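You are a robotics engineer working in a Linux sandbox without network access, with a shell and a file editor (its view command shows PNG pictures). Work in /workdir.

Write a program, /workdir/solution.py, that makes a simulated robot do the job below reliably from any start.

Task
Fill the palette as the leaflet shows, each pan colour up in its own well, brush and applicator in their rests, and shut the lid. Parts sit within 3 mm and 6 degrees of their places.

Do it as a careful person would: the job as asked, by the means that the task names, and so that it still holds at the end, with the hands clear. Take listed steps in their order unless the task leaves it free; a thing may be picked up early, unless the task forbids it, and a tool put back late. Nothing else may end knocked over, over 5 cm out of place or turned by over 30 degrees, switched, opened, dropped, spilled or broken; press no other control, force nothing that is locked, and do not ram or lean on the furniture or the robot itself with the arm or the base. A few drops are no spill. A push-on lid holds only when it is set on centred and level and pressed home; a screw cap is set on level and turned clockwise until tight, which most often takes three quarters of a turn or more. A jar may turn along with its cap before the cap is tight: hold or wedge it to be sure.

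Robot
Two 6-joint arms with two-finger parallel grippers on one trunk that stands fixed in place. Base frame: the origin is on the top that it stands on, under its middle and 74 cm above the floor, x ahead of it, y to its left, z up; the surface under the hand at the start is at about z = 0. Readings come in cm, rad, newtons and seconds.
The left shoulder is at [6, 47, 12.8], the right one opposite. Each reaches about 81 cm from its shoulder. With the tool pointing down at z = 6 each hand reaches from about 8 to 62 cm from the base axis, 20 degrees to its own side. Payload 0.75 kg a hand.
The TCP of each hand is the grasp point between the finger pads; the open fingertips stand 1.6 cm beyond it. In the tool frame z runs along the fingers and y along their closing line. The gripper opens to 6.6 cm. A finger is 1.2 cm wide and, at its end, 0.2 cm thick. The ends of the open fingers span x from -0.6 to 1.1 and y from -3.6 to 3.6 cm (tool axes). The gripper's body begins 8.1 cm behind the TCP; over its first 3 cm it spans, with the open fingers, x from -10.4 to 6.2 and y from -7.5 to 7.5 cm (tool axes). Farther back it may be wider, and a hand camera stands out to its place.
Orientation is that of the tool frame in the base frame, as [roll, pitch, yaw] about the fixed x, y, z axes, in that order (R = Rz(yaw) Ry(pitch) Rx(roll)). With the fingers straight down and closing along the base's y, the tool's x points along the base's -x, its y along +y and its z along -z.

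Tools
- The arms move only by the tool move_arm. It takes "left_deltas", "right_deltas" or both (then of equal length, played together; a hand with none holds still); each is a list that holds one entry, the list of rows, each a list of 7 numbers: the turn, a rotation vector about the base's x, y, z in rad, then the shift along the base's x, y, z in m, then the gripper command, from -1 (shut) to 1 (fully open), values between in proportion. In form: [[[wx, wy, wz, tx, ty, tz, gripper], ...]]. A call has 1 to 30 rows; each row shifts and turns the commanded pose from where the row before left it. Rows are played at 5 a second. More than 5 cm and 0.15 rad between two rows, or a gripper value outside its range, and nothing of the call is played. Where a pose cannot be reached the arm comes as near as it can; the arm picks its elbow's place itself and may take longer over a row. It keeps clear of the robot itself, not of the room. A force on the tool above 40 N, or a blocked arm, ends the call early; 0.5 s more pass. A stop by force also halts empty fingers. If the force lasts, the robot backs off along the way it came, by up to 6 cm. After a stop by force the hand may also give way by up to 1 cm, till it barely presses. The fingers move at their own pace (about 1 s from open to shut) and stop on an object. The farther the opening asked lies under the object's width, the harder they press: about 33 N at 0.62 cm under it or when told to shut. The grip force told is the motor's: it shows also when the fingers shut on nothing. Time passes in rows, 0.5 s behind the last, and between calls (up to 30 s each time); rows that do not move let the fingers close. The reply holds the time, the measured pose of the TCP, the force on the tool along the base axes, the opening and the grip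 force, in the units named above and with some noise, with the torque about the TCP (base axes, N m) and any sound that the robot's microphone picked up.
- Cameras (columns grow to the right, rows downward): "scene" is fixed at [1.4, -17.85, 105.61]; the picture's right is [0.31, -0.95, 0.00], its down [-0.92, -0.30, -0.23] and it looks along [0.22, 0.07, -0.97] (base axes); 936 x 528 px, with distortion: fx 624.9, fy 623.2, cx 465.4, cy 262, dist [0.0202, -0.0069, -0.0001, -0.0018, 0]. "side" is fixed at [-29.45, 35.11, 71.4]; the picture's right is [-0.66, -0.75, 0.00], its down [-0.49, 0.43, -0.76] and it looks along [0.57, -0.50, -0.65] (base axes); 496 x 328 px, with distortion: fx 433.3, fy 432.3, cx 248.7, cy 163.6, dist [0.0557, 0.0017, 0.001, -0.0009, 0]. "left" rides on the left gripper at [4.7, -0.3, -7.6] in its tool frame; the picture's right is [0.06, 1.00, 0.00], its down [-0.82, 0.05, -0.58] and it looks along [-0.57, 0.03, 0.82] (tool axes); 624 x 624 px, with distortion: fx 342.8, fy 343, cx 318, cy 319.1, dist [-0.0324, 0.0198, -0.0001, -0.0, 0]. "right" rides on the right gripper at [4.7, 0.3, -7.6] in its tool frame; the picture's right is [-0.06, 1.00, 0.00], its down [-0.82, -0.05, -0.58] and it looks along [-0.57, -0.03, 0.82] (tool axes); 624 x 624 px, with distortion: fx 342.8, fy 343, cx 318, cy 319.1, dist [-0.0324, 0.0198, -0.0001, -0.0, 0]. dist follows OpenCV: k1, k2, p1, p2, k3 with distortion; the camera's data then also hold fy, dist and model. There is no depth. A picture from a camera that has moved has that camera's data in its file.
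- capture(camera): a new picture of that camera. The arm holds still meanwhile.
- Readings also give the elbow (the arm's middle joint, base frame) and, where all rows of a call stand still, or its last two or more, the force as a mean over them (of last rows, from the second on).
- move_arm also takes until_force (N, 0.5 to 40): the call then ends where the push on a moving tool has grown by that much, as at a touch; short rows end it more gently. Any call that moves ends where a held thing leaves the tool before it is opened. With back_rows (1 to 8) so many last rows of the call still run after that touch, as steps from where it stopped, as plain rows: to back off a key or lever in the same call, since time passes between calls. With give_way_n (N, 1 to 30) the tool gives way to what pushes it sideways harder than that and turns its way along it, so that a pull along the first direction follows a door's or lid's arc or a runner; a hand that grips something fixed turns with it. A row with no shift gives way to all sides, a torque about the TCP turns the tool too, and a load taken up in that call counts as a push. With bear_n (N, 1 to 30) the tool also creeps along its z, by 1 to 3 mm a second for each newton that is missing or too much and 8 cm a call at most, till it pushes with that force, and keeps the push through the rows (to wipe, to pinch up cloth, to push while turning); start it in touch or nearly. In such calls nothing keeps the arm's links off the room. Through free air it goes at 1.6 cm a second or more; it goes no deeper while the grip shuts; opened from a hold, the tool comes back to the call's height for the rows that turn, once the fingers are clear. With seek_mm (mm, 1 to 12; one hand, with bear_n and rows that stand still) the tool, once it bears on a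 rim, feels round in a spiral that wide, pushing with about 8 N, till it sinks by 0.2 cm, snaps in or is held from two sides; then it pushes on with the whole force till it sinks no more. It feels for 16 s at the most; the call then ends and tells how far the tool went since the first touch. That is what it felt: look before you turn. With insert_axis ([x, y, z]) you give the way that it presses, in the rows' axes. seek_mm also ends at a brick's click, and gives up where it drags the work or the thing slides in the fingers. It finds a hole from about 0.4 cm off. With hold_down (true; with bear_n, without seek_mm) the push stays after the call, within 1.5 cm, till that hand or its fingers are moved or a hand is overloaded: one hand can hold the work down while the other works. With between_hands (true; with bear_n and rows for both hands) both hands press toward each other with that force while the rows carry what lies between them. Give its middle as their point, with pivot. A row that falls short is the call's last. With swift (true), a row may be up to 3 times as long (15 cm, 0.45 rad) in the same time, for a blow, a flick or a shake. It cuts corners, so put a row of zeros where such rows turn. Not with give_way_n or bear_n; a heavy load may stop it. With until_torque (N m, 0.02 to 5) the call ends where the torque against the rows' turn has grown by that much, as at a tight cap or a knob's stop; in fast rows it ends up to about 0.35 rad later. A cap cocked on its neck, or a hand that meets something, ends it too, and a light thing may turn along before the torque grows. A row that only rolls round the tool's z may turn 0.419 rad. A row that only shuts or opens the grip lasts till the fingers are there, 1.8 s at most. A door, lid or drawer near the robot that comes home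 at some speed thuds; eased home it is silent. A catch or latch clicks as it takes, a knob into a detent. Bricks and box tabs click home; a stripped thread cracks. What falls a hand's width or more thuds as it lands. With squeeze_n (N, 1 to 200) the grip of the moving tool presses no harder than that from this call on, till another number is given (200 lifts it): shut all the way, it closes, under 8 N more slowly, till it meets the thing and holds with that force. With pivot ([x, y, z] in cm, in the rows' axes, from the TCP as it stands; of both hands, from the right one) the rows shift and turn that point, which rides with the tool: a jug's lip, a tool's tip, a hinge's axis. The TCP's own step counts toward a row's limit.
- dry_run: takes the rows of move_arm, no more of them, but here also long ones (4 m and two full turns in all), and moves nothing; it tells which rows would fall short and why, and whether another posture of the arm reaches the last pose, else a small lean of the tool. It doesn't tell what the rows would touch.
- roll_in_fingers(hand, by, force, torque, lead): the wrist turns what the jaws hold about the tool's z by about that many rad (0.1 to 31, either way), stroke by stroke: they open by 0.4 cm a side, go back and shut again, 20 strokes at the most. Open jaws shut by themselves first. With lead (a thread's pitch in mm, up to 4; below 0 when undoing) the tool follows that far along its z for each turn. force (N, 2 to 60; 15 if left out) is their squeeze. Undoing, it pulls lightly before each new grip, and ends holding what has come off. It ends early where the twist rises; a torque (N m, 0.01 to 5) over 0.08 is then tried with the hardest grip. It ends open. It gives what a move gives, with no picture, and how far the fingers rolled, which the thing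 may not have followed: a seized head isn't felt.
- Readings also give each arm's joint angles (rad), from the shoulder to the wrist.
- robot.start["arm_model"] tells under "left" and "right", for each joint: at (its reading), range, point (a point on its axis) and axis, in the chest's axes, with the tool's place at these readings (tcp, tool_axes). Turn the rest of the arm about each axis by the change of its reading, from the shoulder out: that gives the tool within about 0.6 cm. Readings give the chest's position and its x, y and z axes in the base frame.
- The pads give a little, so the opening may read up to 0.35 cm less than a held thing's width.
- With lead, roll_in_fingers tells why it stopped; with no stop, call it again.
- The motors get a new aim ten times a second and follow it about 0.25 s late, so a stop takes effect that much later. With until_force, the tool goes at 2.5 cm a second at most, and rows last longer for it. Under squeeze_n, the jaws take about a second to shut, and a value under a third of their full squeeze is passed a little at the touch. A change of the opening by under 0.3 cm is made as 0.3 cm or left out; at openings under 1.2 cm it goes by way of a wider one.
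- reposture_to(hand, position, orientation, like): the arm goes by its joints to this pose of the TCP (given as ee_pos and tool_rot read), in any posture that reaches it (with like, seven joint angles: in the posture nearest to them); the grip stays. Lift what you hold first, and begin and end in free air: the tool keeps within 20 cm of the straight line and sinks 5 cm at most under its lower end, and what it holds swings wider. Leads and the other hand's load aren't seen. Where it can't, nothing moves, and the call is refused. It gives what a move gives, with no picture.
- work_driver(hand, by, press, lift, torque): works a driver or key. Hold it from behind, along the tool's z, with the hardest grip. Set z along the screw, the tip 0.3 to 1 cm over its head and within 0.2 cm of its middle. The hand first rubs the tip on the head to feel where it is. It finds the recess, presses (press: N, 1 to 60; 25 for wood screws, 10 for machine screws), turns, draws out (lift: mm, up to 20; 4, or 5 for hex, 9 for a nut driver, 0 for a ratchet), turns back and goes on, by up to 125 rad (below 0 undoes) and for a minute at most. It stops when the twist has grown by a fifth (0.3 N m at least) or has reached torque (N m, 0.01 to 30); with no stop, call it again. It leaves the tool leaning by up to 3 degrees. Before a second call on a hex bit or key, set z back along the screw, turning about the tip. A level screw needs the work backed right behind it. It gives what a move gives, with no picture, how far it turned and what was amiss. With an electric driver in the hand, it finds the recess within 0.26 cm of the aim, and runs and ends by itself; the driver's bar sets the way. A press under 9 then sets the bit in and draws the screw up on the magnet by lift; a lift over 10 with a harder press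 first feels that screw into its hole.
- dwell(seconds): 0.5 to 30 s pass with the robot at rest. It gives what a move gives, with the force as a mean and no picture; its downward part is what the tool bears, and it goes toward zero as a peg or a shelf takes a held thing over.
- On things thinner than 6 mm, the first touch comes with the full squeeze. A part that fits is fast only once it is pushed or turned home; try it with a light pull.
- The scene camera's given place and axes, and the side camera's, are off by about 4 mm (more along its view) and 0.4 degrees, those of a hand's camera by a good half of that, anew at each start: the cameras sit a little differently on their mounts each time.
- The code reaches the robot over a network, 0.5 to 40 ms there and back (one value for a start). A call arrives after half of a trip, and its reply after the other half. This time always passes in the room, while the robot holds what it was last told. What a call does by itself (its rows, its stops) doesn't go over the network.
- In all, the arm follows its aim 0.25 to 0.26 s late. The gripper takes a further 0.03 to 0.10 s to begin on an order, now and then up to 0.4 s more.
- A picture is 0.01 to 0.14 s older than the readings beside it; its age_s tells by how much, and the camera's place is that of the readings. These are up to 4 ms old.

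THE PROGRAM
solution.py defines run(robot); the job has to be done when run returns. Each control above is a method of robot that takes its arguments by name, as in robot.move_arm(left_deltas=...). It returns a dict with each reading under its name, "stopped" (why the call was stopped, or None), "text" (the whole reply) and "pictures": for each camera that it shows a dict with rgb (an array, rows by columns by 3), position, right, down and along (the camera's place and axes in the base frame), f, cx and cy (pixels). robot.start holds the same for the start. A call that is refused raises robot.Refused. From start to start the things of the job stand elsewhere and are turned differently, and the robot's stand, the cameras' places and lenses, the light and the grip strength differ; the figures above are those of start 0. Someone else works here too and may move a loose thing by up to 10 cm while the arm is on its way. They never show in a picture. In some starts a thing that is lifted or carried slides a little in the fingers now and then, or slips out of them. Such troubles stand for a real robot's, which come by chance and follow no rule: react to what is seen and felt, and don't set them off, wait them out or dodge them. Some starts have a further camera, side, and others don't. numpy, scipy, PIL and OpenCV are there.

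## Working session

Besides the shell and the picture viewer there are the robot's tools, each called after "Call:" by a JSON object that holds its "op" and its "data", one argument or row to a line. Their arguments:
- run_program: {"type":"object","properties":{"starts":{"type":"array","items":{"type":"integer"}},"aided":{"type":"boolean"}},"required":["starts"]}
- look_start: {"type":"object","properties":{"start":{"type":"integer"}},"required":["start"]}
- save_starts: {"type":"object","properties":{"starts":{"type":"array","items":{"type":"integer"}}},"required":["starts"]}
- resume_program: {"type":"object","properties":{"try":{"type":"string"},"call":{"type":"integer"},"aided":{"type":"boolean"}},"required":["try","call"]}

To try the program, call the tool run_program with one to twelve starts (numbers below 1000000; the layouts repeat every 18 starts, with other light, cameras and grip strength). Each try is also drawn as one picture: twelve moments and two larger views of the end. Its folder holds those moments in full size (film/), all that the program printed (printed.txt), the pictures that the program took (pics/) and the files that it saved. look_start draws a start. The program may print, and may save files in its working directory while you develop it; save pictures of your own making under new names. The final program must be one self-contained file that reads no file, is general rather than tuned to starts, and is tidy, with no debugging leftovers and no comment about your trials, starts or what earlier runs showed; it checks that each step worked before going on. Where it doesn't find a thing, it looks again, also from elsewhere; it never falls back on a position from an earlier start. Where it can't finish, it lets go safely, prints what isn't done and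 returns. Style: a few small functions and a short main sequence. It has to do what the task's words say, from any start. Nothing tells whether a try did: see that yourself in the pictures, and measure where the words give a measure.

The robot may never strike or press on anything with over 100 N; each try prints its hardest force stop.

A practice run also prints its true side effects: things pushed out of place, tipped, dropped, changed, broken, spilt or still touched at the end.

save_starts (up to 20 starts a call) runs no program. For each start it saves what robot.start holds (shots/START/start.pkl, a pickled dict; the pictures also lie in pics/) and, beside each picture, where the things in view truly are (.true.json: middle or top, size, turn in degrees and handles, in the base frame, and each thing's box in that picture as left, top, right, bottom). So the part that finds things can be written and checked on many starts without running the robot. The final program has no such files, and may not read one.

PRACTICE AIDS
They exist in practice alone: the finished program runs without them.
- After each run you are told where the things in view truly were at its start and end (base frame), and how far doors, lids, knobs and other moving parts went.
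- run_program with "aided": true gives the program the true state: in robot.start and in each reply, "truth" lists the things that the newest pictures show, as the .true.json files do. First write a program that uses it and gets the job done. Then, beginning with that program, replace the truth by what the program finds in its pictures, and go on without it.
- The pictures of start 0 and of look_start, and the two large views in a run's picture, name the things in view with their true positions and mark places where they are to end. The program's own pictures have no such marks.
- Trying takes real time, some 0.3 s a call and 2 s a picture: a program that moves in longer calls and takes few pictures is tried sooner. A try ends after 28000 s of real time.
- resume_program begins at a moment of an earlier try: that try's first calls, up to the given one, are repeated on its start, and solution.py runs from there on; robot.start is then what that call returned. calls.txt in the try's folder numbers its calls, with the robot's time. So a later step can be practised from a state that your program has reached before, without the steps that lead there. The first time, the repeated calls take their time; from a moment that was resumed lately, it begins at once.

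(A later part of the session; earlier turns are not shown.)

```bash
cd /workdir; cat src/a_geom.py src/b_arm.py src/b_shapes.py
```

```text
"""Fills the make-up palette as its leaflet shows and shuts the lid.

Lengths are in cm, angles in rad, poses are 4 x 4 matrices in the robot's base frame.
"""
from contextlib import contextmanager, suppress

import cv2
import numpy as np
from numpy.linalg import inv, norm
from scipy.ndimage import map_coordinates
from scipy.optimize import least_squares, linear_sum_assignment
from scipy.spatial.transform import Rotation

X, Y, Z = range(3)
DEG = np.pi / 180


class Setback(Exception):
    """A step did not work as planned; the robot looks again and tries anew."""


# ---------------------------------------------------------------- geometry

def shift(x, y, z):
    offset = np.stack(np.broadcast_arrays(x, y, z), -1)
    pose = np.tile(np.eye(4), offset.shape[:-1] + (1, 1))
    pose[..., :3, 3] = offset
    return pose


def turn(axis, angle):
    pose = np.tile(np.eye(4), np.shape(angle) + (1, 1))
    i, j = (axis + 1) % 3, (axis + 2) % 3
    pose[..., i, i] = pose[..., j, j] = np.cos(angle)
    pose[..., j, i] = np.sin(angle)
    pose[..., i, j] = -np.sin(angle)
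    return pose


def pose_of(step):
    """The pose that a step (x, y, z, rotation vector) leads to."""
    pose = shift(*step[:3])
    pose[:3, :3] = cv2.Rodrigues(np.array(step[3:], float))[0]
    return pose


def step_of(pose):
    return np.concatenate([pose[..., :3, 3], Rotation.from_matrix(pose[..., :3, :3]).as_rotvec()], -1)


def apply(pose, points):
    return points @ np.swapaxes(pose[..., :3, :3], -1, -2) + pose[..., None, :3, 3]


def unit(vectors):
    return vectors / (norm(vectors, axis=-1, keepdims=True) + 1e-9)


def yaw_of(pose):
    return np.arctan2(pose[1, 0], pose[0, 0])


def flattened(pose):
    return shift(*pose[:2, 3], 0) @ turn(Z, yaw_of(pose))


def grid(*axes):
    return np.stack(np.meshgrid(*axes, indexing='ij'), -1).reshape(-1, len(axes))


def corners_of(pose, half):
    return apply(pose, grid(*[(-1, 1)] * 3) * half)


# ---------------------------------------------------------------- arms

UPPER_ARM, FOREARM, HAND, FULL_GAP = 30.58, 30.0, 19.98, 6.6
LOWEST = np.array([-2.2, -1.2, 0.33, -2.0, 0.3, -2.9])
HIGHEST = np.array([2.2, 1.38, 2.6, 2.0, 2.1, 2.9])
RAISE, FOLD = np.array([0, -1, 0, 0, 1, 0]), np.array([0, -0.5, 1, 0, -0.5, 0])
DOWN = turn(Y, np.pi)
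ASIDE = dict(left=shift(28, 50, 28) @ DOWN, right=shift(24, -64, 28) @ turn(Z, -0.7) @ DOWN)


class Arm:
    """One arm, steered by its true joint angles: the readings plus calibrated offsets."""

    def __init__(self, robot, side):
        self.robot, self.side = robot, side
        self.base = shift(6, 47 if side == 'left' else -47, 12.8)
        self.offset = np.zeros(6)
        self.opening = FULL_GAP
        self.command = self.white = self.part = self.hold = None
        self.note(robot.start)
        self.mount = self.told_mount = inv(self.read) @ camera_pose(robot.start['pictures'][side])
        self.aside = self.joints(ASIDE[side])

    def links(self, q):
        """Frames of the upper arm, the forearm and the tool."""
        q = np.moveaxis(q, -1, 0)
        upper = self.base @ turn(Z, q[0]) @ turn(Y, q[1])
        fore = upper @ shift(0, 0, UPPER_ARM) @ turn(Y, q[2])
        wrist = fore @ shift(0, 0, FOREARM) @ turn(Z, q[3]) @ turn(Y, q[4]) @ turn(Z, q[5])
        return upper, fore, wrist @ shift(0, 0, HAND)

    def tool(self, q=None):
        return self.links(self.q if q is None else q)[2]

    def joints(self, tool):
        x, y, z = np.moveaxis((inv(self.base) @ tool @ shift(0, 0, -HAND))[..., :3, 3], -1, 0)
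        cosine = (x * x + y * y + z * z - UPPER_ARM ** 2 - FOREARM ** 2) / (2 * UPPER_ARM * FOREARM)
        bend = np.arccos(np.clip(cosine, -1, 1))
        waist = np.arctan2(y, x)
        lean = np.arctan2(np.hypot(x, y), z) - np.arctan2(FOREARM * np.sin(bend), UPPER_ARM + FOREARM * np.cos(bend))
        wrist = turn(Y, -lean - bend) @ turn(Z, -waist) @ tool
        return np.stack([waist, lean, bend, np.arctan2(wrist[..., 1, 2], wrist[..., 0, 2]),
                         np.arccos(np.clip(wrist[..., 2, 2], -1, 1)),
                         np.arctan2(wrist[..., 2, 1], -wrist[..., 2, 0])], -1)

    @property
    def q(self):
        return self.joints(self.read) + self.offset

    def note(self, reply):
        self.reply = reply
        self.read = shift(*reply[self.side + '_ee_pos'])
        self.read[:3, :3] = Rotation.from_euler('xyz', reply[self.side + '_tool_rot']).as_matrix()
        self.gap = reply[self.side + '_finger_gap']

    def sag(self, q):
        """How far the command must lead each joint to bear the arm's weight."""
        fore, hand = np.sin(q[..., 1] + q[..., 2]), np.sin(q[..., 1] + q[..., 2] + q[..., 4])
        elbow = -0.0115 * fore - 0.004 * hand
        return np.stack([0 * fore, -0.015 * np.sin(q[..., 1]) + elbow, elbow, 0 * fore, 0.001 + 0 * fore, 0 * fore], -1)

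    def leads(self, path, scale):
        """How far the command must lead each joint on each leg of a path to overcome its friction."""
        friction = np.array([5.2, 9, 9.5, 2.5, 2.8, 5]) + np.sin(path[1:, 1:2]) * [0, 7, 0, 0, 0, 0]
        return np.tanh(np.diff(path, axis=0) / scale) * friction / 1000

    def play(self, rows, **options):
        """Plays rows of (shift, rotation vector); a call that ends early leaves the command unknown."""
        rows = [[*row[3:], *(row[:3] / 100), 2 * self.opening / FULL_GAP - 1] for row in np.array(rows, float)]
        for first in range(0, len(rows), 30):
            self.note(self.robot.move_arm(**{self.side + '_deltas': [rows[first:first + 30]]}, **options))
            if self.reply['stopped'] or 'out of reach' in self.reply['text']:
                self.command = None
                raise Setback(f"the {self.side} arm stopped: {self.reply['stopped'] or 'out of reach'}")

    def grip(self, opening, **options):
        self.opening = min(opening, FULL_GAP)
        self.play(np.zeros((1, 6)), **options)

    def holds(self, part):
        return self.opening == 0 and abs(self.gap - part.shape.width + 0.1) < 0.35

    def regain(self):
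        """Backs off into free air and makes the command known again."""
        if self.read[2, 3] < 15:
            with suppress(Setback):
                self.play([[0, 0, 0.5, 0, 0, 0]] * 3 + [[*-1.5 * self.read[:3, 2], 0, 0, 0]] * 3)
        q = self.joints(self.read)
        q = q + 0.03 * RAISE + max(0.5 - q[2], 0) * FOLD
        goal = self.tool(q)
        self.note(self.robot.reposture_to(hand=self.side, position=list(goal[:3, 3]),
                                          orientation=list(Rotation.from_matrix(goal[:3, :3]).as_euler('xyz')),
                                          like=self.reply[self.side + '_joint angles']))
        self.command = q

    def follow(self, path, pace=1.0):
        """Moves through joint waypoints, leading each joint by its sag and its friction."""
        path = np.array([self.q, *path])
        aims, leads = path - self.offset + self.sag(path), self.leads(path, 0.004)
        commands = np.vstack([self.command, *np.stack([aims[:-1] + leads, aims[1:] + leads], 1)])
        self.play(self.rows(commands, pace))
        self.command = commands[-1]

    def reach(self, tools, pace=0.4):
        """Moves slowly through tool poses that lie close together."""
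        self.follow(self.joints(np.reshape(tools, (-1, 4, 4))), pace)

    def trace(self, tools):
        """Moves through tool poses at one for each row."""
        path = np.array([self.q, *self.joints(tools)])
        commands = path[1:] - self.offset + self.sag(path[1:]) + self.leads(path, 0.002)
        self.play(steps_between(self.tool(np.vstack([self.command, commands]))))
        self.command = commands[-1]

    def look(self):
        picture = self.robot.capture(camera=self.side)['pictures'][self.side]
        self.read = camera_pose(picture) @ inv(self.told_mount)
        fingers = [apply(self.tool(), finger(self.gap, side, 8.3, 0.13).reshape(-1, 3)) for side in (-1, 1)]
        return View(picture, self.tool() @ self.mount, fingers, self.white)

    def rows(self, commands, pace):
        """Rows that lead through the commands, easing in and out."""
        dense = densify(commands, 0.02)
        steps = steps_between(self.tool(dense))
        length = np.r_[0, np.cumsum(np.maximum(norm(steps[:, :3], axis=1) / 4.5, norm(steps[:, 3:], axis=1) / 0.135))]
        length /= pace
        count = int(length[-1]) + (3 if length[-1] > 1 else 1)
        eased = np.cumsum(np.r_[0, [min(k + 1, count - k, 3) for k in range(count)]])
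        marks = eased / eased[-1] * length[-1]
        return steps_between(self.tool(np.stack([np.interp(marks, length, joint) for joint in dense.T], -1)))


def steps_between(poses):
    spins = Rotation.from_matrix(poses[1:, :3, :3] @ np.swapaxes(poses[:-1, :3, :3], 1, 2)).as_rotvec()
    return np.hstack([np.diff(poses[:, :3, 3], axis=0), spins])


def densify(path, step):
    legs = [np.linspace(a, b, 2 + int(np.abs(b - a).max() / step))[1:] for a, b in zip(path, path[1:])]
    return np.vstack([path[:1], *legs])


def camera_pose(picture):
    pose = shift(*picture['position'])
    axes = np.array([picture['right'], picture['down'], picture['along']]).T
    pose[:3, :3] = Rotation.from_matrix(axes).as_matrix()
    return pose


# ---------------------------------------------------------------- shapes

def edges_of(rings, creases=(), upright=True, spacing=0.35):
    """Points along the edges of a solid that is given as a stack of anticlockwise polygons.

    Each comes with its edge's direction and the normals of the two faces that meet there.
    An edge shows where one of these faces the camera; a crease shows also where both do.
    """
    rings = np.array(rings, float)
    around, along = np.roll(rings, -1, 1) - rings, np.diff(rings, axis=0)
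    faces = np.cross(around[1:] + around[:-1], along)
    lid = np.cross(around[:1], np.roll(around[:1], -1, 1))
    last = lid if along.sum(0)[0] @ lid[0, 0] > 1e-6 else -lid
    crease = np.isin(np.arange(len(rings)), creases)[:, None, None] + 0 * rings
    edges = np.stack([rings, around, np.vstack([-lid, faces]), np.vstack([faces, last]), crease], -2)
    if upright:
        edges = np.vstack([edges, np.stack([rings[:-1], along, np.roll(faces, 1, 1), faces, 0 * along], -2)])
    edges = edges.reshape(-1, 5, 3)
    counts = np.ceil(norm(edges[:, 1], axis=1) / spacing).astype(int)
    edges = np.repeat(edges, counts, 0)
    edges[:, 0] += edges[:, 1] * np.concatenate([(np.arange(n) + 1.5) / (n + 2) for n in counts])[:, None]
    edges[:, 1:4] = unit(edges[:, 1:4])
    return edges


def stack(outline, profile, centre=(0, 0)):
    """Rings of a solid whose outline is scaled to each (height, size) of the profile."""
    return np.array([np.c_[centre + outline * size, np.full(len(outline), z)] for z, size in profile])


BLOCK = np.array([[1, -1], [1, 1], [-1, 1], [-1, -1]])
CIRCLE = np.array([[np.cos(angle), np.sin(angle)] for angle in np.arange(28) * np.pi / 14]) * 1.003


class Shape:
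    """A kind of part. Its origin is its middle; the fingers close along its y.

    turns is its symmetry, seat its height over the floor where it belongs, tip_depth how far the fingertips
    reach below its middle, and twist how far from square they may close on it. Walls round it leave
    the edges above rim in sight.
    """

    def __init__(self, rings, creases, half, turns, seat, rim, tip_depth=0.0, twist=0.0):
        self.edges, self.half = edges_of(rings, creases), np.array(half)
        self.upper_edges = self.edges[self.edges[:, 0, 2] > rim]
        self.seat, self.tip_depth, self.width = seat, tip_depth, 2 * half[1]
        self.turns = turn(Z, np.arange(turns) * 2 * np.pi / turns)
        yaws, self.twists = grid(np.arange(turns) * 2 * np.pi / turns, np.unique([-twist, 0, twist])).T
        self.starts = turn(Z, yaws + self.twists)


STICK_PROFILE = [(-5.5, 0.3), (-4.4, 0.38), (-3.6, 0.455), (3.6, 0.455), (4.4, 0.38), (5.5, 0.3)]
SQUARE = Shape(stack(BLOCK, [(-0.685, 1.485), (0.685, 1.485)]), [1], (1.5, 1.5, 0.7), 4, 0.7, 0.2, twist=15 * DEG)
ROUND = Shape(stack(CIRCLE, [(-0.685, 1.89), (0.685, 1.89)]), [1], (1.9, 1.9, 0.7), 24, 0.7, 0.2)
STICK = Shape(stack(CIRCLE[::2], STICK_PROFILE)[..., [2, 0, 1]], [1, 2, 3, 4], (5.6, 0.45, 0.45), 2, 1.05, -1, 0.33)

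FLOOR, WALL, PALETTE_HALF = 0.9, 0.56, np.array([15.2, 7.4, 1.3])
TRAY_FLOOR, TRAY_HALF = 0.4, np.array([13, 10.5, 1.7])
SQUARE_WELLS = [(4.6 * column - 12, y) for y in (4.4, -0.35) for column in range(5)]
ROUND_WELLS = [(11.7, 4.55), (11.7, -0.7)]
RESTS = [(-7.05, -5.03), (6.95, -5.03)]
HINGE, LID_LENGTH, LID_DEPTH, LID_OPEN = shift(0, 7.58, 1.6), 15.1, 2.0, 119 * DEG


def palette_edges():
    def well(outline, centre, outer, inner, height):
        return stack(outline, [(FLOOR, outer), (FLOOR + height, outer), (FLOOR + height, inner), (FLOOR, inner)], centre)

    def post(centre, half, height):
        return stack(BLOCK * half, [(FLOOR, 1), (FLOOR + height, 1)], centre)
    wells = [well(BLOCK, centre, 1.857, 1.556, WALL) for centre in SQUARE_WELLS]
    wells += [well(CIRCLE, centre, 2.31, 1.955, 0.51) for centre in ROUND_WELLS]
    posts = [post((x + dx, y), (0.15, 0.7), 1.27) for x, y in RESTS for dx in (-5.9, 5.9)]
    posts += [post((x + dx, y + dy), (0.3, 0.145), 1.19) for x, y in RESTS for dx, dy in BLOCK * (2.8, 0.655)]
    return np.vstack([edges_of(rings, upright=False) for rings in wells] + [edges_of(rings) for rings in posts])


PALETTE = palette_edges()
TRAY = edges_of(stack(BLOCK * TRAY_HALF[:2], [(1.55, 1), (1.7, 1)]), spacing=0.7)
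TIP, TIP_X = 1.6, 0.36


def finger(gap, side, length, spread=0.0):
    """Rings of the wedge at a finger's end, in the tool frame."""
    rings = []
    for back in (length, 0):
        half_x, thickness = 0.507 + (0.189 + spread) * back, 0.19 + 0.39 * back
        centre = TIP_X + 0.021 * back, side * (gap + thickness) / 2
        rings.append(stack(BLOCK * (half_x, thickness / 2), [(TIP - back, 1)], centre)[0])
    return np.array(rings)
```

```bash
cd /workdir; cat src/j_work.py src/k_main.py
```

```text
# ---------------------------------------------------------------- handling

SQUEEZE = 15


def sight_part(arm, part, reach):
    """Corrects the pose of a part that lies before the fingers."""
    fit = fit_lying(arm.look(), part, part.pose, reach)
    if fit.support < 0.6:
        part.lose(part.pose)
        raise Setback(f'the {part.name} was no longer where it had been')
    part.pose = fit.pose


def pick(bench, part, move):
    arm, width = move.arm, part.shape.width

    def way():
        return approach(part.pose @ move.start @ move.grasp)
    arm.opening = width + PLAY
    travel(bench, arm, arm.joints(way()[0]))
    sight_part(arm, part, 1.5)
    arm.reach(way()[1:3])
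    sight_part(arm, part, 0.4)
    arm.reach(way()[2])
    arm.reach(way()[3], 0.15)
    if (arm.tool() - way()[3])[2, 3] < 0.7:
        arm.grip(0, squeeze_n=SQUEEZE)
    if not arm.holds(part):
        arm.grip(width + PLAY)
        arm.reach(way()[2::-1])
        part.lose(part.pose)
        raise Setback(f'the fingers missed the {part.name}')
    path, depth = way(), (inv(arm.tool()) @ part.pose)[:3, 3] * (1, 0, 1)
    arm.part, arm.hold = part, shift(*depth) @ turn(Y, move.tilt - np.pi)
    part.pose, part.seated = None, False
    arm.reach(path[2::-1])


def sight_load(arm, view):
    """Corrects where the part sits between the fingers, where it may have slid or tipped, and returns its corners."""
    part, bare = arm.part, View(view.picture, view.pose)
    if not arm.holds(part):
        raise Setback(f'the {part.name} is no longer in the hand')

    def fit_from(change):
        return fit_near(bare, part.shape.edges, arm.tool() @ arm.hold @ change, [0.3, 0.03, 0.15, 0.005, 0.1, 0.005], 0.6)
    best = fit_from(np.eye(4))
    for change in (shift(0, 0, -0.45), *turn(Y, np.array([-12, 12, -24, 24]) * DEG)):
        if best.support < 0.85:
            fit = fit_from(change)
            best = fit if fit.support > best.support + 0.1 else best
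    if best.support > 0.55:
        arm.hold = inv(arm.tool()) @ best.pose
    return corners_of(arm.tool() @ arm.hold, part.shape.half + 0.15)


def stirring(radius, phase):
    """A part's way into its place, in that place's frame: lightly pressed, it circles on the rim until it drops in."""
    rows = np.arange(-3, 30)
    angles, radii = phase + np.maximum(rows, 0) * np.pi / 6, radius * np.interp(rows, [-4, -2, 24, 27], [0, 1, 1, 0])
    return shift(radii * np.cos(angles), radii * np.sin(angles), np.interp(rows, [-4, -2, 0, 24, 29], [HOVER, 0.9, 0, 0, -0.3]))


def insert(bench, part, move):
    """Works the held part down into its place, in wider circles as long as it stays too high."""
    arm = move.arm
    for attempt, radius in enumerate(np.array([0.55, 0.65, 0.8]) - 0.2 * (part.shape is STICK)):
        arm.reach(approach(bench.palette @ move.goal @ inv(arm.hold))[2 if attempt else 1:3])
        view = arm.look()
        bench.move_palette(fit_palette(bench, view, False, [sight_load(arm, view)]))
        place, phase = bench.palette @ move.goal, (0.25 + attempt / 2 + sum(other.seated for other in bench.parts)) * np.pi
        arm.trace(place @ stirring(radius, phase) @ inv(arm.hold))
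        if (arm.tool() @ arm.hold - place)[2, 3] < 0.15:
            return


def put(bench, part, move):
    """Leaves the held part at the move's goal, unless it turns out to be held at another tilt than was planned for."""
    arm = move.arm

    def way():
        return approach((bench.palette @ move.goal if move.home else move.goal) @ inv(arm.hold))
    travel(bench, arm, arm.joints(way()[0]))
    view = arm.look()
    load = sight_load(arm, view)
    if abs(np.clip(tilt_of(arm.hold), TILTS[0], TILTS[-1]) - move.tilt) > 8 * DEG:
        return
    if move.home:
        bench.move_palette(fit_palette(bench, view, True, [load]))
        insert(bench, part, move)
    else:
        arm.reach(way()[1:3])
        arm.reach(shift(0, 0, -0.15) @ way()[3], 0.1)
    arm.reach(arm.tool())
    retreat = approach(arm.tool())
    part.pose, part.askew, arm.part = way()[3] @ arm.hold, move.home, None
    arm.grip(part.shape.width + PLAY)
    arm.reach(retreat[2], 0.2)
    if move.home:
        check_seat(bench, arm.look(), part)
    arm.reach(retreat[1::-1])
    if move.home and not part.seated:
        raise Setback(f'the {part.name} does not sit in its place')


def check_seat(bench, view, part):
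    """Decides from close by whether a part has gone in: one that is left on a wall stands off its place."""
    with suppress(Setback):
        place = inv(bench.palette) @ part.pose
        bench.move_palette(fit_palette(bench, view, False, [corners_of(part.pose, part.shape.half + 0.3)]))
        part.pose = bench.palette @ place
    fit = fit_near(view, part.shape.upper_edges, part.pose, [0.3, 0.3, 0.05, 0.01, 0.01, 0.05], 0.8)
    if fit.support < 0.35:
        return part.lose(part.pose)
    off = np.abs((inv(part.pose) @ fit.pose)[:2, 3]) / (1 + 0.2 * part.setbacks)
    part.seated = bool(all(off < ((0.45, 0.25) if part.shape is STICK else (0.2, 0.28))))
    part.pose = part.pose if part.seated else shift(0, 0, 0.25) @ fit.pose


def check_filling(bench):
    """Looks from above whether every part still shows in its place; one that doesn't in three views is lost."""
    missing, seen = list(bench.parts), []
    while missing and len(seen) < 3:
        arm, view = look_at(bench, np.array([part.pose[:3, 3] for part in missing]), bench.arms, 20, seen)
        seen.append(arm.tool())
        bench.move_palette(fit_palette(bench, view, True))
        fits = [fit_near(view, part.shape.upper_edges, part.pose, [0.1, 0.1, 0.02, 0.01, 0.01, 0.03], 0.15) for part in missing]
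        missing = [part for part, fit in zip(missing, fits) if fit.support < 0.5 or not shows_colour(fit, part)]
    for part in missing:
        part.lose(part.pose)
        part.setbacks += 1
    if missing:
        raise Setback(f'no longer in place: {[part.name for part in missing]}')


def lid_contact(angle):
    """Where the shut fingertips are, in the palette's frame, when they touch the lid from outside at that angle."""
    if angle < 80 * DEG:
        return (HINGE @ turn(X, -angle) @ shift(0, -12.2, LID_DEPTH + 0.3 * np.sin(angle)))[1:3, 3]
    corner = HINGE @ turn(X, -angle) @ shift(0, -LID_LENGTH if angle > 90 * DEG else -12.2, LID_DEPTH)
    return np.array([corner[1, 3] + 0.9, 13.0])


def push_lid(bench, angle):
    """Pushes the lid from outside with the shut fingers until it stands at that angle."""
    contacts = np.array([lid_contact(at) for at in np.linspace(bench.lid_angle, angle, 16)])
    away = np.array([np.sin(bench.lid_angle), max(np.cos(bench.lid_angle), 0)])
    start = contacts[0] + 2.2 * away
    end = contacts[-1] + (2 * np.sin(angle), 0.5)
    points = np.vstack([start + (0, 7), start, contacts, end, end + (0, 7)])
    stances = grid([0, -4, 4, -8, 8], np.arange(12) * 30 * DEG, np.array([0, -20, 20]) * DEG)
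    along, yaw, tilt = stances.T[..., None]
    paths = bench.palette @ shift(along, *points.T) @ turn(Z, yaw) @ turn(Y, np.pi - tilt) @ shift(-TIP_X, 0, -TIP)
    things = bench.tall_things(2)
    costs = [effort(bench, arm, paths[:, ::2], 0, things[:-1]) + effort(bench, arm, paths[:, :2], 0, things[-1:])
             + np.abs(stances[:, 0]) / 4 + 4 * np.abs(stances[:, 2]) + np.abs(np.cos(stances[:, 1])) / 2 for arm in bench.arms]
    who, best = np.unravel_index(np.argmin(costs), np.shape(costs))
    if not np.isfinite(costs[who][best]):
        raise Setback('no arm reaches the lid')
    arm, path = bench.arms[who], paths[best]
    arm.opening = 0
    travel(bench, arm, arm.joints(path[0]))
    arm.reach(path[1])
    arm.reach(path[2:-3], 0.3)
    arm.reach(shift(0, 0, -0.4 * (angle == 0)) @ path[-3], 0.06)
    height = (inv(bench.palette) @ arm.tool() @ shift(TIP_X, 0, TIP))[2, 3]
    bench.lid_angle = angle
    arm.reach(path[-2:])
    return height


# ---------------------------------------------------------------- the job

@contextmanager
def working_on(part):
    try:
        yield
    except Setback:
        part.setbacks += 1
        raise


def make_room(bench, waiting):
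    """Pushes the open lid more upright where that gives the hands better room for the waiting parts."""
    now, costs = bench.lid_angle, {}
    for bench.lid_angle in [now, *np.arange(now - 12 * DEG, 84 * DEG, -10 * DEG)]:
        costs[bench.lid_angle] = 2 * (bench.lid_angle < now) + sum(
            min(taking(bench, part).min() + handling(bench, part, bench.palette @ part.home @ part.shape.turns).min(), 30)
            for part in waiting)
    bench.lid_angle, best = now, min(costs, key=costs.get)
    if best < now:
        push_lid(bench, best)


def next_part(bench):
    """The part to move next: one in a hand, one astray on the palette, or one that is easy to take.

    A part that has given much more trouble than others waits for them.
    """
    for arm in bench.arms:
        if arm.part:
            return arm.part
    waiting = [part for part in bench.parts if not part.seated]
    waiting = [part for part in waiting if part.setbacks < 4 + min(other.setbacks for other in waiting)]
    for part in waiting:
        if part.pose is None:
            with working_on(part):
                search(bench, part)
    for part in sorted(waiting, key=lambda part: bench.floor_at(part.pose) < FLOOR):
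        if bench.floor_at(part.pose) > FLOOR or taking(bench, part).min() < 5:
            return part
    make_room(bench, waiting)
    return min(waiting, key=lambda part: taking(bench, part).min())


def fill(bench):
    for _ in range(60):
        if all(part.seated for part in bench.parts):
            return check_filling(bench)
        part = next_part(bench)
        with working_on(part):
            move = Move(bench, part)
            if not np.isfinite(move.cost):
                raise Setback(f'no way was found to take the {part.name} to its place')
            if not move.arm.part:
                pick(bench, part, move)
            put(bench, part, move)
    raise Setback('the parts have been moved too often')


def shut(bench):
    height = push_lid(bench, 0)
    survey(bench)
    if bench.lid_angle > 0 or height > 4.2:
        raise Setback('the lid is not shut')


def recover(bench):
    """Frees an arm that was stopped, notes where a part was dropped, and looks at the table anew."""
    for arm in bench.arms:
        last = arm.tool()
        if arm.command is None:
            arm.regain()
        if arm.part and not arm.holds(arm.part):
            arm.part.lose(last)
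            arm.part = None
    survey(bench)


def let_go(bench):
    """Leaves what a hand still holds on a free spot of the table, and takes the arms aside."""
    recover(bench)
    for arm in bench.arms:
        if arm.part:
            poses, free = free_spots(bench, arm.part, [arm])
            ways = approach(poses[free] @ inv(arm.hold))
            way = ways[effort(bench, arm, ways, FULL_GAP, bench.obstacles(arm.part)).argmin()]
            travel(bench, arm, arm.joints(way[0]))
            arm.reach(way[1:])
            arm.grip(FULL_GAP)
            arm.part = None
            arm.reach(way[2::-1])
    survey(bench)


def run(robot):
    bench = Bench(robot)
    steps = [calibrate, study_leaflet, fill, shut]
    for _ in range(25):
        try:
            recover(bench)
            while steps:
                steps[0](bench)
                steps.pop(0)
            return
        except (Setback, robot.Refused) as trouble:
            print(trouble)
    with suppress(Setback, robot.Refused):
        let_go(bench)
    print('Not done:', ', '.join([f'placing the {part.name}' for part in bench.parts if not part.seated] + ['shutting the lid']))
```

```bash
cd /workdir; cat src/c_view.py src/d_fit.py src/e_find.py src/f_leaf.py
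```

```text
# ---------------------------------------------------------------- pictures

MAP_CORNER, MAP_SIZE, MAP_SCALE = np.array([0, -70]), (62, 112), 5
CHANNELS = np.array([[1 / 3, 1, 0.5], [1 / 3, -1, 0.5], [1 / 3, 0, -1]], np.float32)


class View:
    """A picture, the pose it was taken from, and the solids (clouds of corners) that hide parts of it."""

    def __init__(self, picture, pose, blockers=(), white=None):
        self.picture, self.pose, self.blockers, self.white = picture, pose, list(blockers), white
        self.rgb = picture['rgb'].astype(np.float32)
        self.smooth = cv2.GaussianBlur(self.rgb @ CHANNELS, (0, 0), 0.7)

    def project(self, points, camera=None):
        lens = self.picture
        x, y, depth = np.moveaxis(apply(inv(self.pose if camera is None else camera), points), -1, 0)
        x, y = x / np.maximum(depth, 0.5), y / np.maximum(depth, 0.5)
        k1, k2, p1, p2 = lens['dist'][:4]
        r2 = np.minimum(x * x + y * y, 2.5)
        radial = 1 + k1 * r2 + k2 * r2 * r2 + 2 * (p1 * y + p2 * x)
        return np.stack([lens['f'] * (x * radial + p2 * r2) + lens['cx'],
                         lens['fy'] * (y * radial + p1 * r2) + lens['cy']], -1)

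    def slopes(self, border):
        """Relative change of each channel along the columns and the rows, with an empty border."""
        soft = cv2.GaussianBlur(self.smooth, (0, 0), 0.8)
        slopes = np.stack(np.gradient(soft, axis=(1, 0)), -1) / (soft[..., :1, None] + 15)
        return np.pad(slopes, [(border, border)] * 2 + [(0, 0)] * 2)

    def open_sight(self, blockers=()):
        """1 where the picture shows what lies behind the blockers, else 0."""
        mask = np.zeros(self.rgb.shape[:2], np.uint8)
        mask[2:-2, 2:-2] = 1
        for corners in [*self.blockers, *blockers]:
            cv2.fillConvexPoly(mask, cv2.convexHull(self.project(corners).round().astype(np.int32)), 0)
        return mask

    def from_above(self, height, blockers=()):
        """The picture redrawn as a map of the table at that height (rows along x), and where it holds."""
        pixels = self.project(map_points(height))
        mask = self.open_sight(blockers)
        blurred = cv2.GaussianBlur(self.rgb, (0, 0), 0.1 * self.picture['f'] / self.pose[2, 3] / MAP_SCALE + 0.3)
        return sample(blurred, pixels), sample(mask, pixels) > 0


def map_points(height):
    x, y = (np.arange(size * MAP_SCALE) / MAP_SCALE + corner for size, corner in zip(MAP_SIZE, MAP_CORNER))
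    return grid(x, y, [height]).reshape(len(x), len(y), 3)


def sample(image, pixels):
    return cv2.remap(image, pixels.astype(np.float32), None, cv2.INTER_LINEAR)


def seen_edges(view, edges, pose, mask):
    """The edge points that the view shows: in the solid's frame, as pixels, their outward normals,
    and which of them lie on the outline."""
    to_eye = (inv(pose) @ view.pose)[:3, 3] - edges[:, 0]
    facing = np.einsum('ijk,ik->ji', edges[:, 2:4], to_eye) / norm(to_eye, axis=1)
    outline = facing[0] * facing[1] < 0
    keep = outline | ((facing.min(0) > 0.3) & (edges[:, 4, 0] > 0))
    points, along, face, other_face, _ = np.moveaxis(edges[keep], 1, 0)
    pixels, ahead, outside = view.project(apply(pose, np.array([
        points, points + 0.01 * along, points + 0.01 * (face + other_face)])))
    normals = unit((ahead - pixels) @ [[0, 1], [-1, 0]])
    normals *= np.where(((outside - pixels) * normals).sum(1) > 0, 1, -1)[:, None]
    shown = sample(mask, pixels[None] + normals * np.array([-1, 3])[:, None, None]).all(0) if len(points) else []
    return points[shown], pixels[shown], normals[shown], outline[keep][shown]


def contrast(change, dark):
    """Strength of a change of colour; round a dark solid only a step up in brightness counts."""
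    return change[..., 0] if dark else norm(change, axis=-1)


def best_shift(slopes, pixels, normals, reach, dark):
    """The score and the shift, up to reach pixels, that lays most edge points on edges of the picture."""
    votes, thin = 0, len(pixels) // 200 + 1
    for (u, v), normal in zip(pixels[::thin].round().astype(int), normals[::thin].astype(np.float32)):
        patch = slopes[v:v + 2 * reach + 1, u:u + 2 * reach + 1]
        across, along = (contrast(patch @ way, dark) for way in (normal, normal[::-1] * np.float32([1, -1])))
        votes = votes + np.tanh(30 * np.maximum(across - np.abs(along), 0)) * thin
    _, top, _, where = cv2.minMaxLoc(cv2.GaussianBlur(votes, (0, 0), 1))
    return top - 0.35 * len(pixels), np.array(where) - reach


def nearest_edges(view, pixels, normals, radius, dark):
    """The strongest edge within the radius along each normal, and whether there is one."""
    steps = np.arange(-radius - 1, radius + 1.1, 0.5)
    profile = sample(view.smooth, pixels[:, None] + steps[:, None] * normals[:, None])
    strength = contrast(profile[:, 2:] - profile[:, :-2], dark) / (profile[..., :1].mean(1) + 15)
    before, peak, after = strength[:, :-2], strength[:, 1:-1], strength[:, 2:]
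    offsets = steps[2:-2] + 0.25 * (before - after) / np.minimum(before - 2 * peak + after, -1e-9)
    merit = np.where((peak > 0.018) & (peak >= np.maximum(before, after)), peak * (1 - 0.4 * (steps[2:-2] / radius) ** 2), 0)
    best = np.arange(len(pixels)), merit.argmax(1)
    return pixels + np.clip(offsets[best], -radius, radius)[:, None] * normals, merit[best] > 0


def softened(residuals, scale):
    return residuals / np.sqrt(1 + (residuals / scale) ** 2)


class Fit:
    """A solid's pose, fitted to the edges in a view.

    slack is how far the pose may be from the best of the guesses (x, y, z, turns about them, in the solid's
    frame), reach how many pixels it may be off. support is the share of its visible outline that was found.
    """

    def __init__(self, view, edges, guesses, slack, reach, dark=False, blockers=()):
        mask, slopes = view.open_sight(blockers), view.slopes(reach)
        self.view, self.mask, self.support, self.count = view, mask, 0, 0
        tries = [(guess, *seen_edges(view, edges, guess, mask)[:3]) for guess in np.reshape(guesses, (-1, 4, 4))]
        tries = [(*best_shift(slopes, *t[2:], reach, dark), *t) for t in tries if len(t[1]) >= 10]
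        if not tries:
            return
        _, moved, guess, points, pixels, normals = max(tries, key=lambda t: t[0])
        found, sharp, step = pixels + moved, np.ones(len(points)), np.zeros(6)

        def misfit(step):
            return sharp * ((view.project(apply(guess @ pose_of(step * slack), points)) - found) * normals).sum(1)
        for scale, radius in ((50, 5), (2, 3), (1.5, 2.5), (1.2, 2.5), (1, None)):
            step = least_squares(lambda s: np.r_[softened(misfit(s), scale), s], step, method='lm', xtol=1e-4, ftol=1e-4).x
            self.pose = guess @ pose_of(step * slack)
            if radius:
                points, pixels, normals, outline = seen_edges(view, edges, self.pose, mask)
                if outline.sum() < 10:
                    return
                found, sharp = nearest_edges(view, pixels, normals, radius, dark)
        self.points, self.hits = points, sharp & (np.abs(misfit(step)) < 1.5)
        self.count, self.support = self.hits.sum(), self.hits[outline].mean()


# ---------------------------------------------------------------- finding things

def tones(rgb, white):
    """Log brightness, red against green, and yellow against blue."""
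    return np.log(rgb / white + 0.08).astype(np.float32) @ CHANNELS


def white_of(view):
    """The colour that the white trays and palette have for this camera."""
    picture, valid = view.from_above(1)
    pixels = picture[valid]
    low, high = np.percentile(pixels.min(1), [90, 97])
    return pixels[(pixels.min(1) >= low) & (pixels.min(1) <= high)].mean(0)


def unlikeness(tone, wanted):
    """The squared distance of a tone from the wanted one, which may lie in shadow."""
    change = tone - np.float32(wanted)
    spread = 0.055 + 0.22 * np.hypot(*wanted[1:])
    light = change[..., 0] / np.where(change[..., 0] < 0, 0.6, 0.35)
    return light ** 2 + (change[..., 1] ** 2 + change[..., 2] ** 2) / spread ** 2


def beyond(points, half):
    """Signed distance of points from a centred box."""
    excess = np.abs(points) - half
    return norm(np.maximum(excess, 0), axis=-1) + np.minimum(excess.max(-1), 0)


def best_match(scores, distance, size, band, yaws, allowed):
    """Where on a map of scores a figure, given by its signed distance, stands out most from the band round it."""
    span = np.arange(-int(size * MAP_SCALE), int(size * MAP_SCALE) + 1) / MAP_SCALE
    best = (-1, None)
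    for yaw in yaws:
        away = distance(grid(span, span) @ turn(Z, yaw)[:2, :2]).reshape(len(span), -1)
        inside, around = away < 0, (away > band[0]) & (away < band[1])
        response = cv2.filter2D(scores, -1, inside / inside.sum() - around / around.sum(), borderType=cv2.BORDER_CONSTANT)
        _, top, _, (column, row) = cv2.minMaxLoc(response, allowed.astype(np.uint8))
        if top > best[0] and row >= 0:
            best = top, shift(*(MAP_CORNER + np.array([row, column]) / MAP_SCALE), 0) @ turn(Z, yaw)
    return best


def spot_palette(view):
    """The palette's rough pose, from the pattern of its dark wells."""
    def from_walls(points):
        squares = np.abs(points[:, None] - SQUARE_WELLS).max(-1).min(1) - 1.7
        rounds = norm(points[:, None] - ROUND_WELLS, axis=-1).min(1) - 2.13
        nearest = np.minimum(squares, rounds)
        return np.where(nearest < -0.25, 9, nearest - 0.25)
    picture, valid = view.from_above(FLOOR + 0.3)
    light = np.log(picture.mean(-1) + 15)
    dark = np.clip(cv2.morphologyEx(light, cv2.MORPH_BLACKHAT, np.ones((7, 7))), 0, 0.4) * valid
    return best_match(dark, from_walls, 16, (0.1, 0.4), np.arange(0, 360, 2.5) * DEG, valid)


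def spot_trays(pale, allowed):
    """The poses of the two trays, from the pale rims that a map shows."""
    def from_rim(points):
        away = beyond(points, TRAY_HALF[:2])
        return np.where(away < -2.5, 9, away)
    trays = []
    for _ in range(2):
        trays.append(best_match(pale, from_rim, 19, (0, 1.5), np.arange(0, 180, 2) * DEG, allowed)[1])
        allowed = allowed & (map_distance(trays[-1], TRAY_HALF) > 8)
    return trays


def map_distance(pose, half):
    """How far each point of the map lies outside the footprint of a level box."""
    return beyond(apply(inv(pose), map_points(0))[..., :2], half[:2])


def map_table(view, palette, solids):
    """The trays, and for each point of the map the room to the nearest clutter. The solids are no clutter."""
    picture, valid = view.from_above(1)
    tone = tones(picture, view.white)
    table = np.median(tone[map_distance(palette @ shift(0, -10, 0), (15, 1.5)) < 0], 0)
    change = tone - table
    pale = np.clip(1 - norm(tone[..., 1:], axis=-1) / norm(table[1:]), 0, 0.5) + np.clip(2 * change[..., 0], 0, 0.5)
    known = valid & ~view.from_above(1, solids)[1]
    trays = spot_trays(np.where(valid & ~known, pale, 0.4).astype(np.float32), map_distance(palette, PALETTE_HALF) > 8)
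    for tray in trays:
        known |= map_distance(tray, TRAY_HALF) < 1.5
    bare = valid & (norm(change[..., 1:], axis=-1) < 0.09) & (np.abs(change[..., 0] + 0.15) < 0.45)
    disc = cv2.getStructuringElement(cv2.MORPH_ELLIPSE, (6 * MAP_SCALE + 1,) * 2)
    free = cv2.morphologyEx(cv2.medianBlur((bare | known).astype(np.uint8), 9), cv2.MORPH_CLOSE, disc)
    return trays, cv2.distanceTransform(free, cv2.DIST_L2, 5) / MAP_SCALE


TONES = dict(cream=(0.08, 0.02, 0.15), gold=(-0.35, 0.2, 0.86), brown=(-0.75, 0.31, 0.35), green=(-0.64, -0.5, 0.27),
             blue=(-0.56, -0.36, -0.76), black=(-1.1, -0.01, -0.04), purple=(-0.44, 0.37, -0.48),
             red=(-0.76, 1.05, 0.45), teal=(-0.53, -0.88, -0.48), grey=(-0.3, -0.03, -0.06),
             pink=(-0.13, 0.42, 0.01), orange=(-0.38, 0.54, 0.79), brush=(-0.6, 0.33, -0.48), applicator=(-0.5, 0.24, 0.9))
BARE = (0.1, 0, 0)
SHAPES = dict.fromkeys(TONES, SQUARE) | dict(pink=ROUND, orange=ROUND, brush=STICK, applicator=STICK)


def spot_part(name, tone, valid, allowed):
    """How well, and where, a map of tones shows a patch of the part's colour and outline."""
    scores = (np.exp(-0.5 * unlikeness(tone, TONES[name])) * valid).astype(np.float32)
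    if SHAPES[name] is STICK:
        return best_match(scores, lambda p: beyond(p, (3.5, 0.35)), 5.5, (0.4, 1.2), np.arange(0, 180, 6) * DEG, allowed)
    radius = SHAPES[name].half[0]
    return best_match(scores, lambda p: norm(p, axis=1) - radius + 0.1, 4, (1.0, 1.7), [0], allowed)


def shows_colour(fit, part):
    """Whether the top of a fitted solid is in sight and has the part's colour, for the light on the floor round it."""
    view, half = fit.view, part.shape.half
    top = view.project(apply(fit.pose, grid(*[np.linspace(-0.6, 0.6, 7)] * 2, [0.9]) * half))[None]
    floor = view.project(apply(fit.pose, np.c_[np.sign(CIRCLE) * np.minimum(1, 1.5 * np.abs(CIRCLE)) * (half[:2] + 0.8),
                                               np.full(len(CIRCLE), -half[2])]))[None]
    shown = sample(fit.mask, top) > 0
    if shown.mean() < 0.6:
        return False
    light = np.percentile((sample(view.rgb, floor) / view.white).max(-1), 75)
    tone = np.median(tones(sample(view.rgb, top)[shown], view.white * light), 0)
    rivals = [BARE] + [TONES[name] for name in TONES if SHAPES[name] is part.shape]
    return min(rivals, key=lambda rival: unlikeness(tone, rival)) == TONES[part.name]


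def fit_near(view, edges, guesses, slack, reach):
    """Edges fitted within reach (cm) of the guesses."""
    distance = norm(np.reshape(guesses, (-1, 4, 4))[0, :3, 3] - view.pose[:3, 3])
    return Fit(view, edges, guesses, slack, int(reach * view.picture['f'] / distance) + 2)


def fit_lying(view, part, guesses, reach):
    """A part fitted near the guesses: flat on its floor or, if it is askew, at any slant; then it is set level."""
    if not part.askew:
        return fit_near(view, part.shape.edges, guesses, [1, 1, 0.12, 0.01, 0.01, 0.15], reach)
    slants = [np.eye(4), *turn(X, [-0.3, 0.3]), *turn(Y, [-0.3, 0.3])]
    fit = fit_near(view, part.shape.upper_edges, np.reshape(guesses, (-1, 1, 4, 4)) @ slants,
                   [1, 1, 0.3, 0.1, 0.1, 0.15], reach + 0.4)
    if fit.count:
        fit.pose = shift(0, 0, fit.pose[2, 3]) @ flattened(fit.pose)
    return fit


def spots_of(view, part, allowed, blockers):
    """Places on the map where a view shows the part's colour and outline, the likeliest first."""
    picture, valid = view.from_above(2 * part.shape.half[2] + TRAY_FLOOR, blockers)
    light = cv2.morphologyEx((picture / view.white).max(-1), cv2.MORPH_CLOSE, np.ones((5 * MAP_SCALE,) * 2))
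    tone = tones(picture, view.white * np.maximum(light, 0.4)[..., None])
    for _ in range(3):
        score, spot = spot_part(part.name, tone, valid, allowed & valid)
        if score < 0.15:
            return
        yield spot
        allowed = allowed & (map_distance(spot, part.shape.half) > 1)


def lid_angle_in(view, palette):
    """The angle at which the lid's pink walls explain most of the picture beside the palette's own pink rim."""
    tone = tones(view.rgb, view.white)
    rim = [corners_of(palette @ shift(*middle * PALETTE_HALF), PALETTE_HALF * (1 - middle ** 2) + 0.6)
           for middle in np.array([[1, 0, 0], [-1, 0, 0], [0, 1, 0], [0, -1, 0]])]
    evidence = np.where((tone[..., 1] > 0.25) & (np.abs(tone[..., 2]) < 0.25), 1., -1.) * view.open_sight(rim)
    depths = np.linspace(0.3, LID_DEPTH - 0.3, 6)
    walls = np.vstack([grid(np.arange(-15, 15, 0.2), [-LID_LENGTH], depths), grid([-15.1, 15.1], np.arange(-15, 0, 0.2), depths)])
    angles = np.arange(0, 126) * DEG
    pixels = view.project(apply(palette @ HINGE @ turn(X, -angles), walls))
    return angles[sample(evidence, pixels).sum(1).argmax()]


LEAFLET_SCALE = 1.17


def patches_in(view):
    """The middles, in pixels, of the compact figures that stand out from lighter paper."""
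    light = cv2.GaussianBlur(view.rgb.min(-1), (0, 0), 0.6)
    ink = light < 0.85 * cv2.morphologyEx(light, cv2.MORPH_CLOSE, np.ones((61, 61)))
    middles = []
    for contour in cv2.findContours(ink.astype(np.uint8), cv2.RETR_LIST, cv2.CHAIN_APPROX_SIMPLE)[0]:
        area, (middle, size, _) = cv2.contourArea(contour), cv2.minAreaRect(contour)
        if 200 < area < 4000 and area > 0.72 * np.prod(size) and min(size) > 0.5 * max(size):
            middles.append(middle)
    return np.reshape(middles, (-1, 2))


def leaning(pose):
    return shift(*pose[:3]) @ turn(Z, pose[3]) @ turn(X, pose[4])


def find_leaflet(view):
    """The pose of the leaflet's drawing, from patches that lie as the palette's wells do, or None."""
    patches, wells = patches_in(view), np.array(SQUARE_WELLS + ROUND_WELLS) * LEAFLET_SCALE
    if len(patches) < 9:
        return None
    seen, drawn = patches @ [1, -1j], wells @ [1, 1j]
    rightward = np.cross(view.pose[:3, 2], [0, 0, 1]) @ view.pose[:3, :2] @ [1, -1j]
    best = np.inf, None
    for first, last in ((0, 4), (5, 9), (5, 11)):
        for start, end in grid(seen, seen):
            scale = (end - start) / (drawn[last] - drawn[first])
            if (scale / rightward).real > 3:
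                misses = np.abs((seen[:, None] - start) / scale + drawn[first] - drawn)
                best = min(best, (np.minimum(misses.min(0), 2).sum(), misses.argmin(0)), key=lambda match: match[0])
    if best[1] is None:
        return None

    def errors(pose):
        return (view.project(apply(leaning(pose), np.c_[wells, np.zeros(len(wells))])) - patches[best[1]]).ravel()
    ray = np.r_[(patches[best[1]].mean(0) - view.rgb.shape[0] / 2) / view.picture['f'], 1] @ view.pose[:3, :3].T
    fit = least_squares(errors, [*(view.pose[:3, 3] + 45 * ray), np.arctan2(ray[1], ray[0]) - np.pi / 2, 1], loss='cauchy')
    return leaning(fit.x) if (norm(fit.fun.reshape(-1, 2), axis=1) < 2.5).sum() >= 9 else None


def read_leaflet(view, leaflet):
    """The place in the palette that the leaflet shows for each part, or None if a colour is in doubt."""
    def colour_at(places, half):
        patch = np.array(places)[:, None] + grid(*[np.linspace(-1, 1, 9)] * 2) * half
        return np.median(sample(view.rgb, view.project(apply(leaflet, LEAFLET_SCALE * patch @ np.eye(2, 3)))), 1)
    paper, homes = colour_at([(-3, 2.03)], (10, 0.2)), {}
    for shape, places in ((SQUARE, SQUARE_WELLS), (ROUND, ROUND_WELLS), (STICK, RESTS)):
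        names = [name for name in TONES if SHAPES[name] is shape]
        tone = tones(colour_at(places, 0.6 * shape.half[:2]), paper)
        mismatch = np.array([unlikeness(tone, TONES[name]) for name in names])
        rows, columns = linear_sum_assignment(mismatch)
        if mismatch[rows, columns].max() > 9:
            return None
        homes |= {names[row]: shift(*places[column], FLOOR + shape.seat) for row, column in zip(rows, columns)}
    return homes
```

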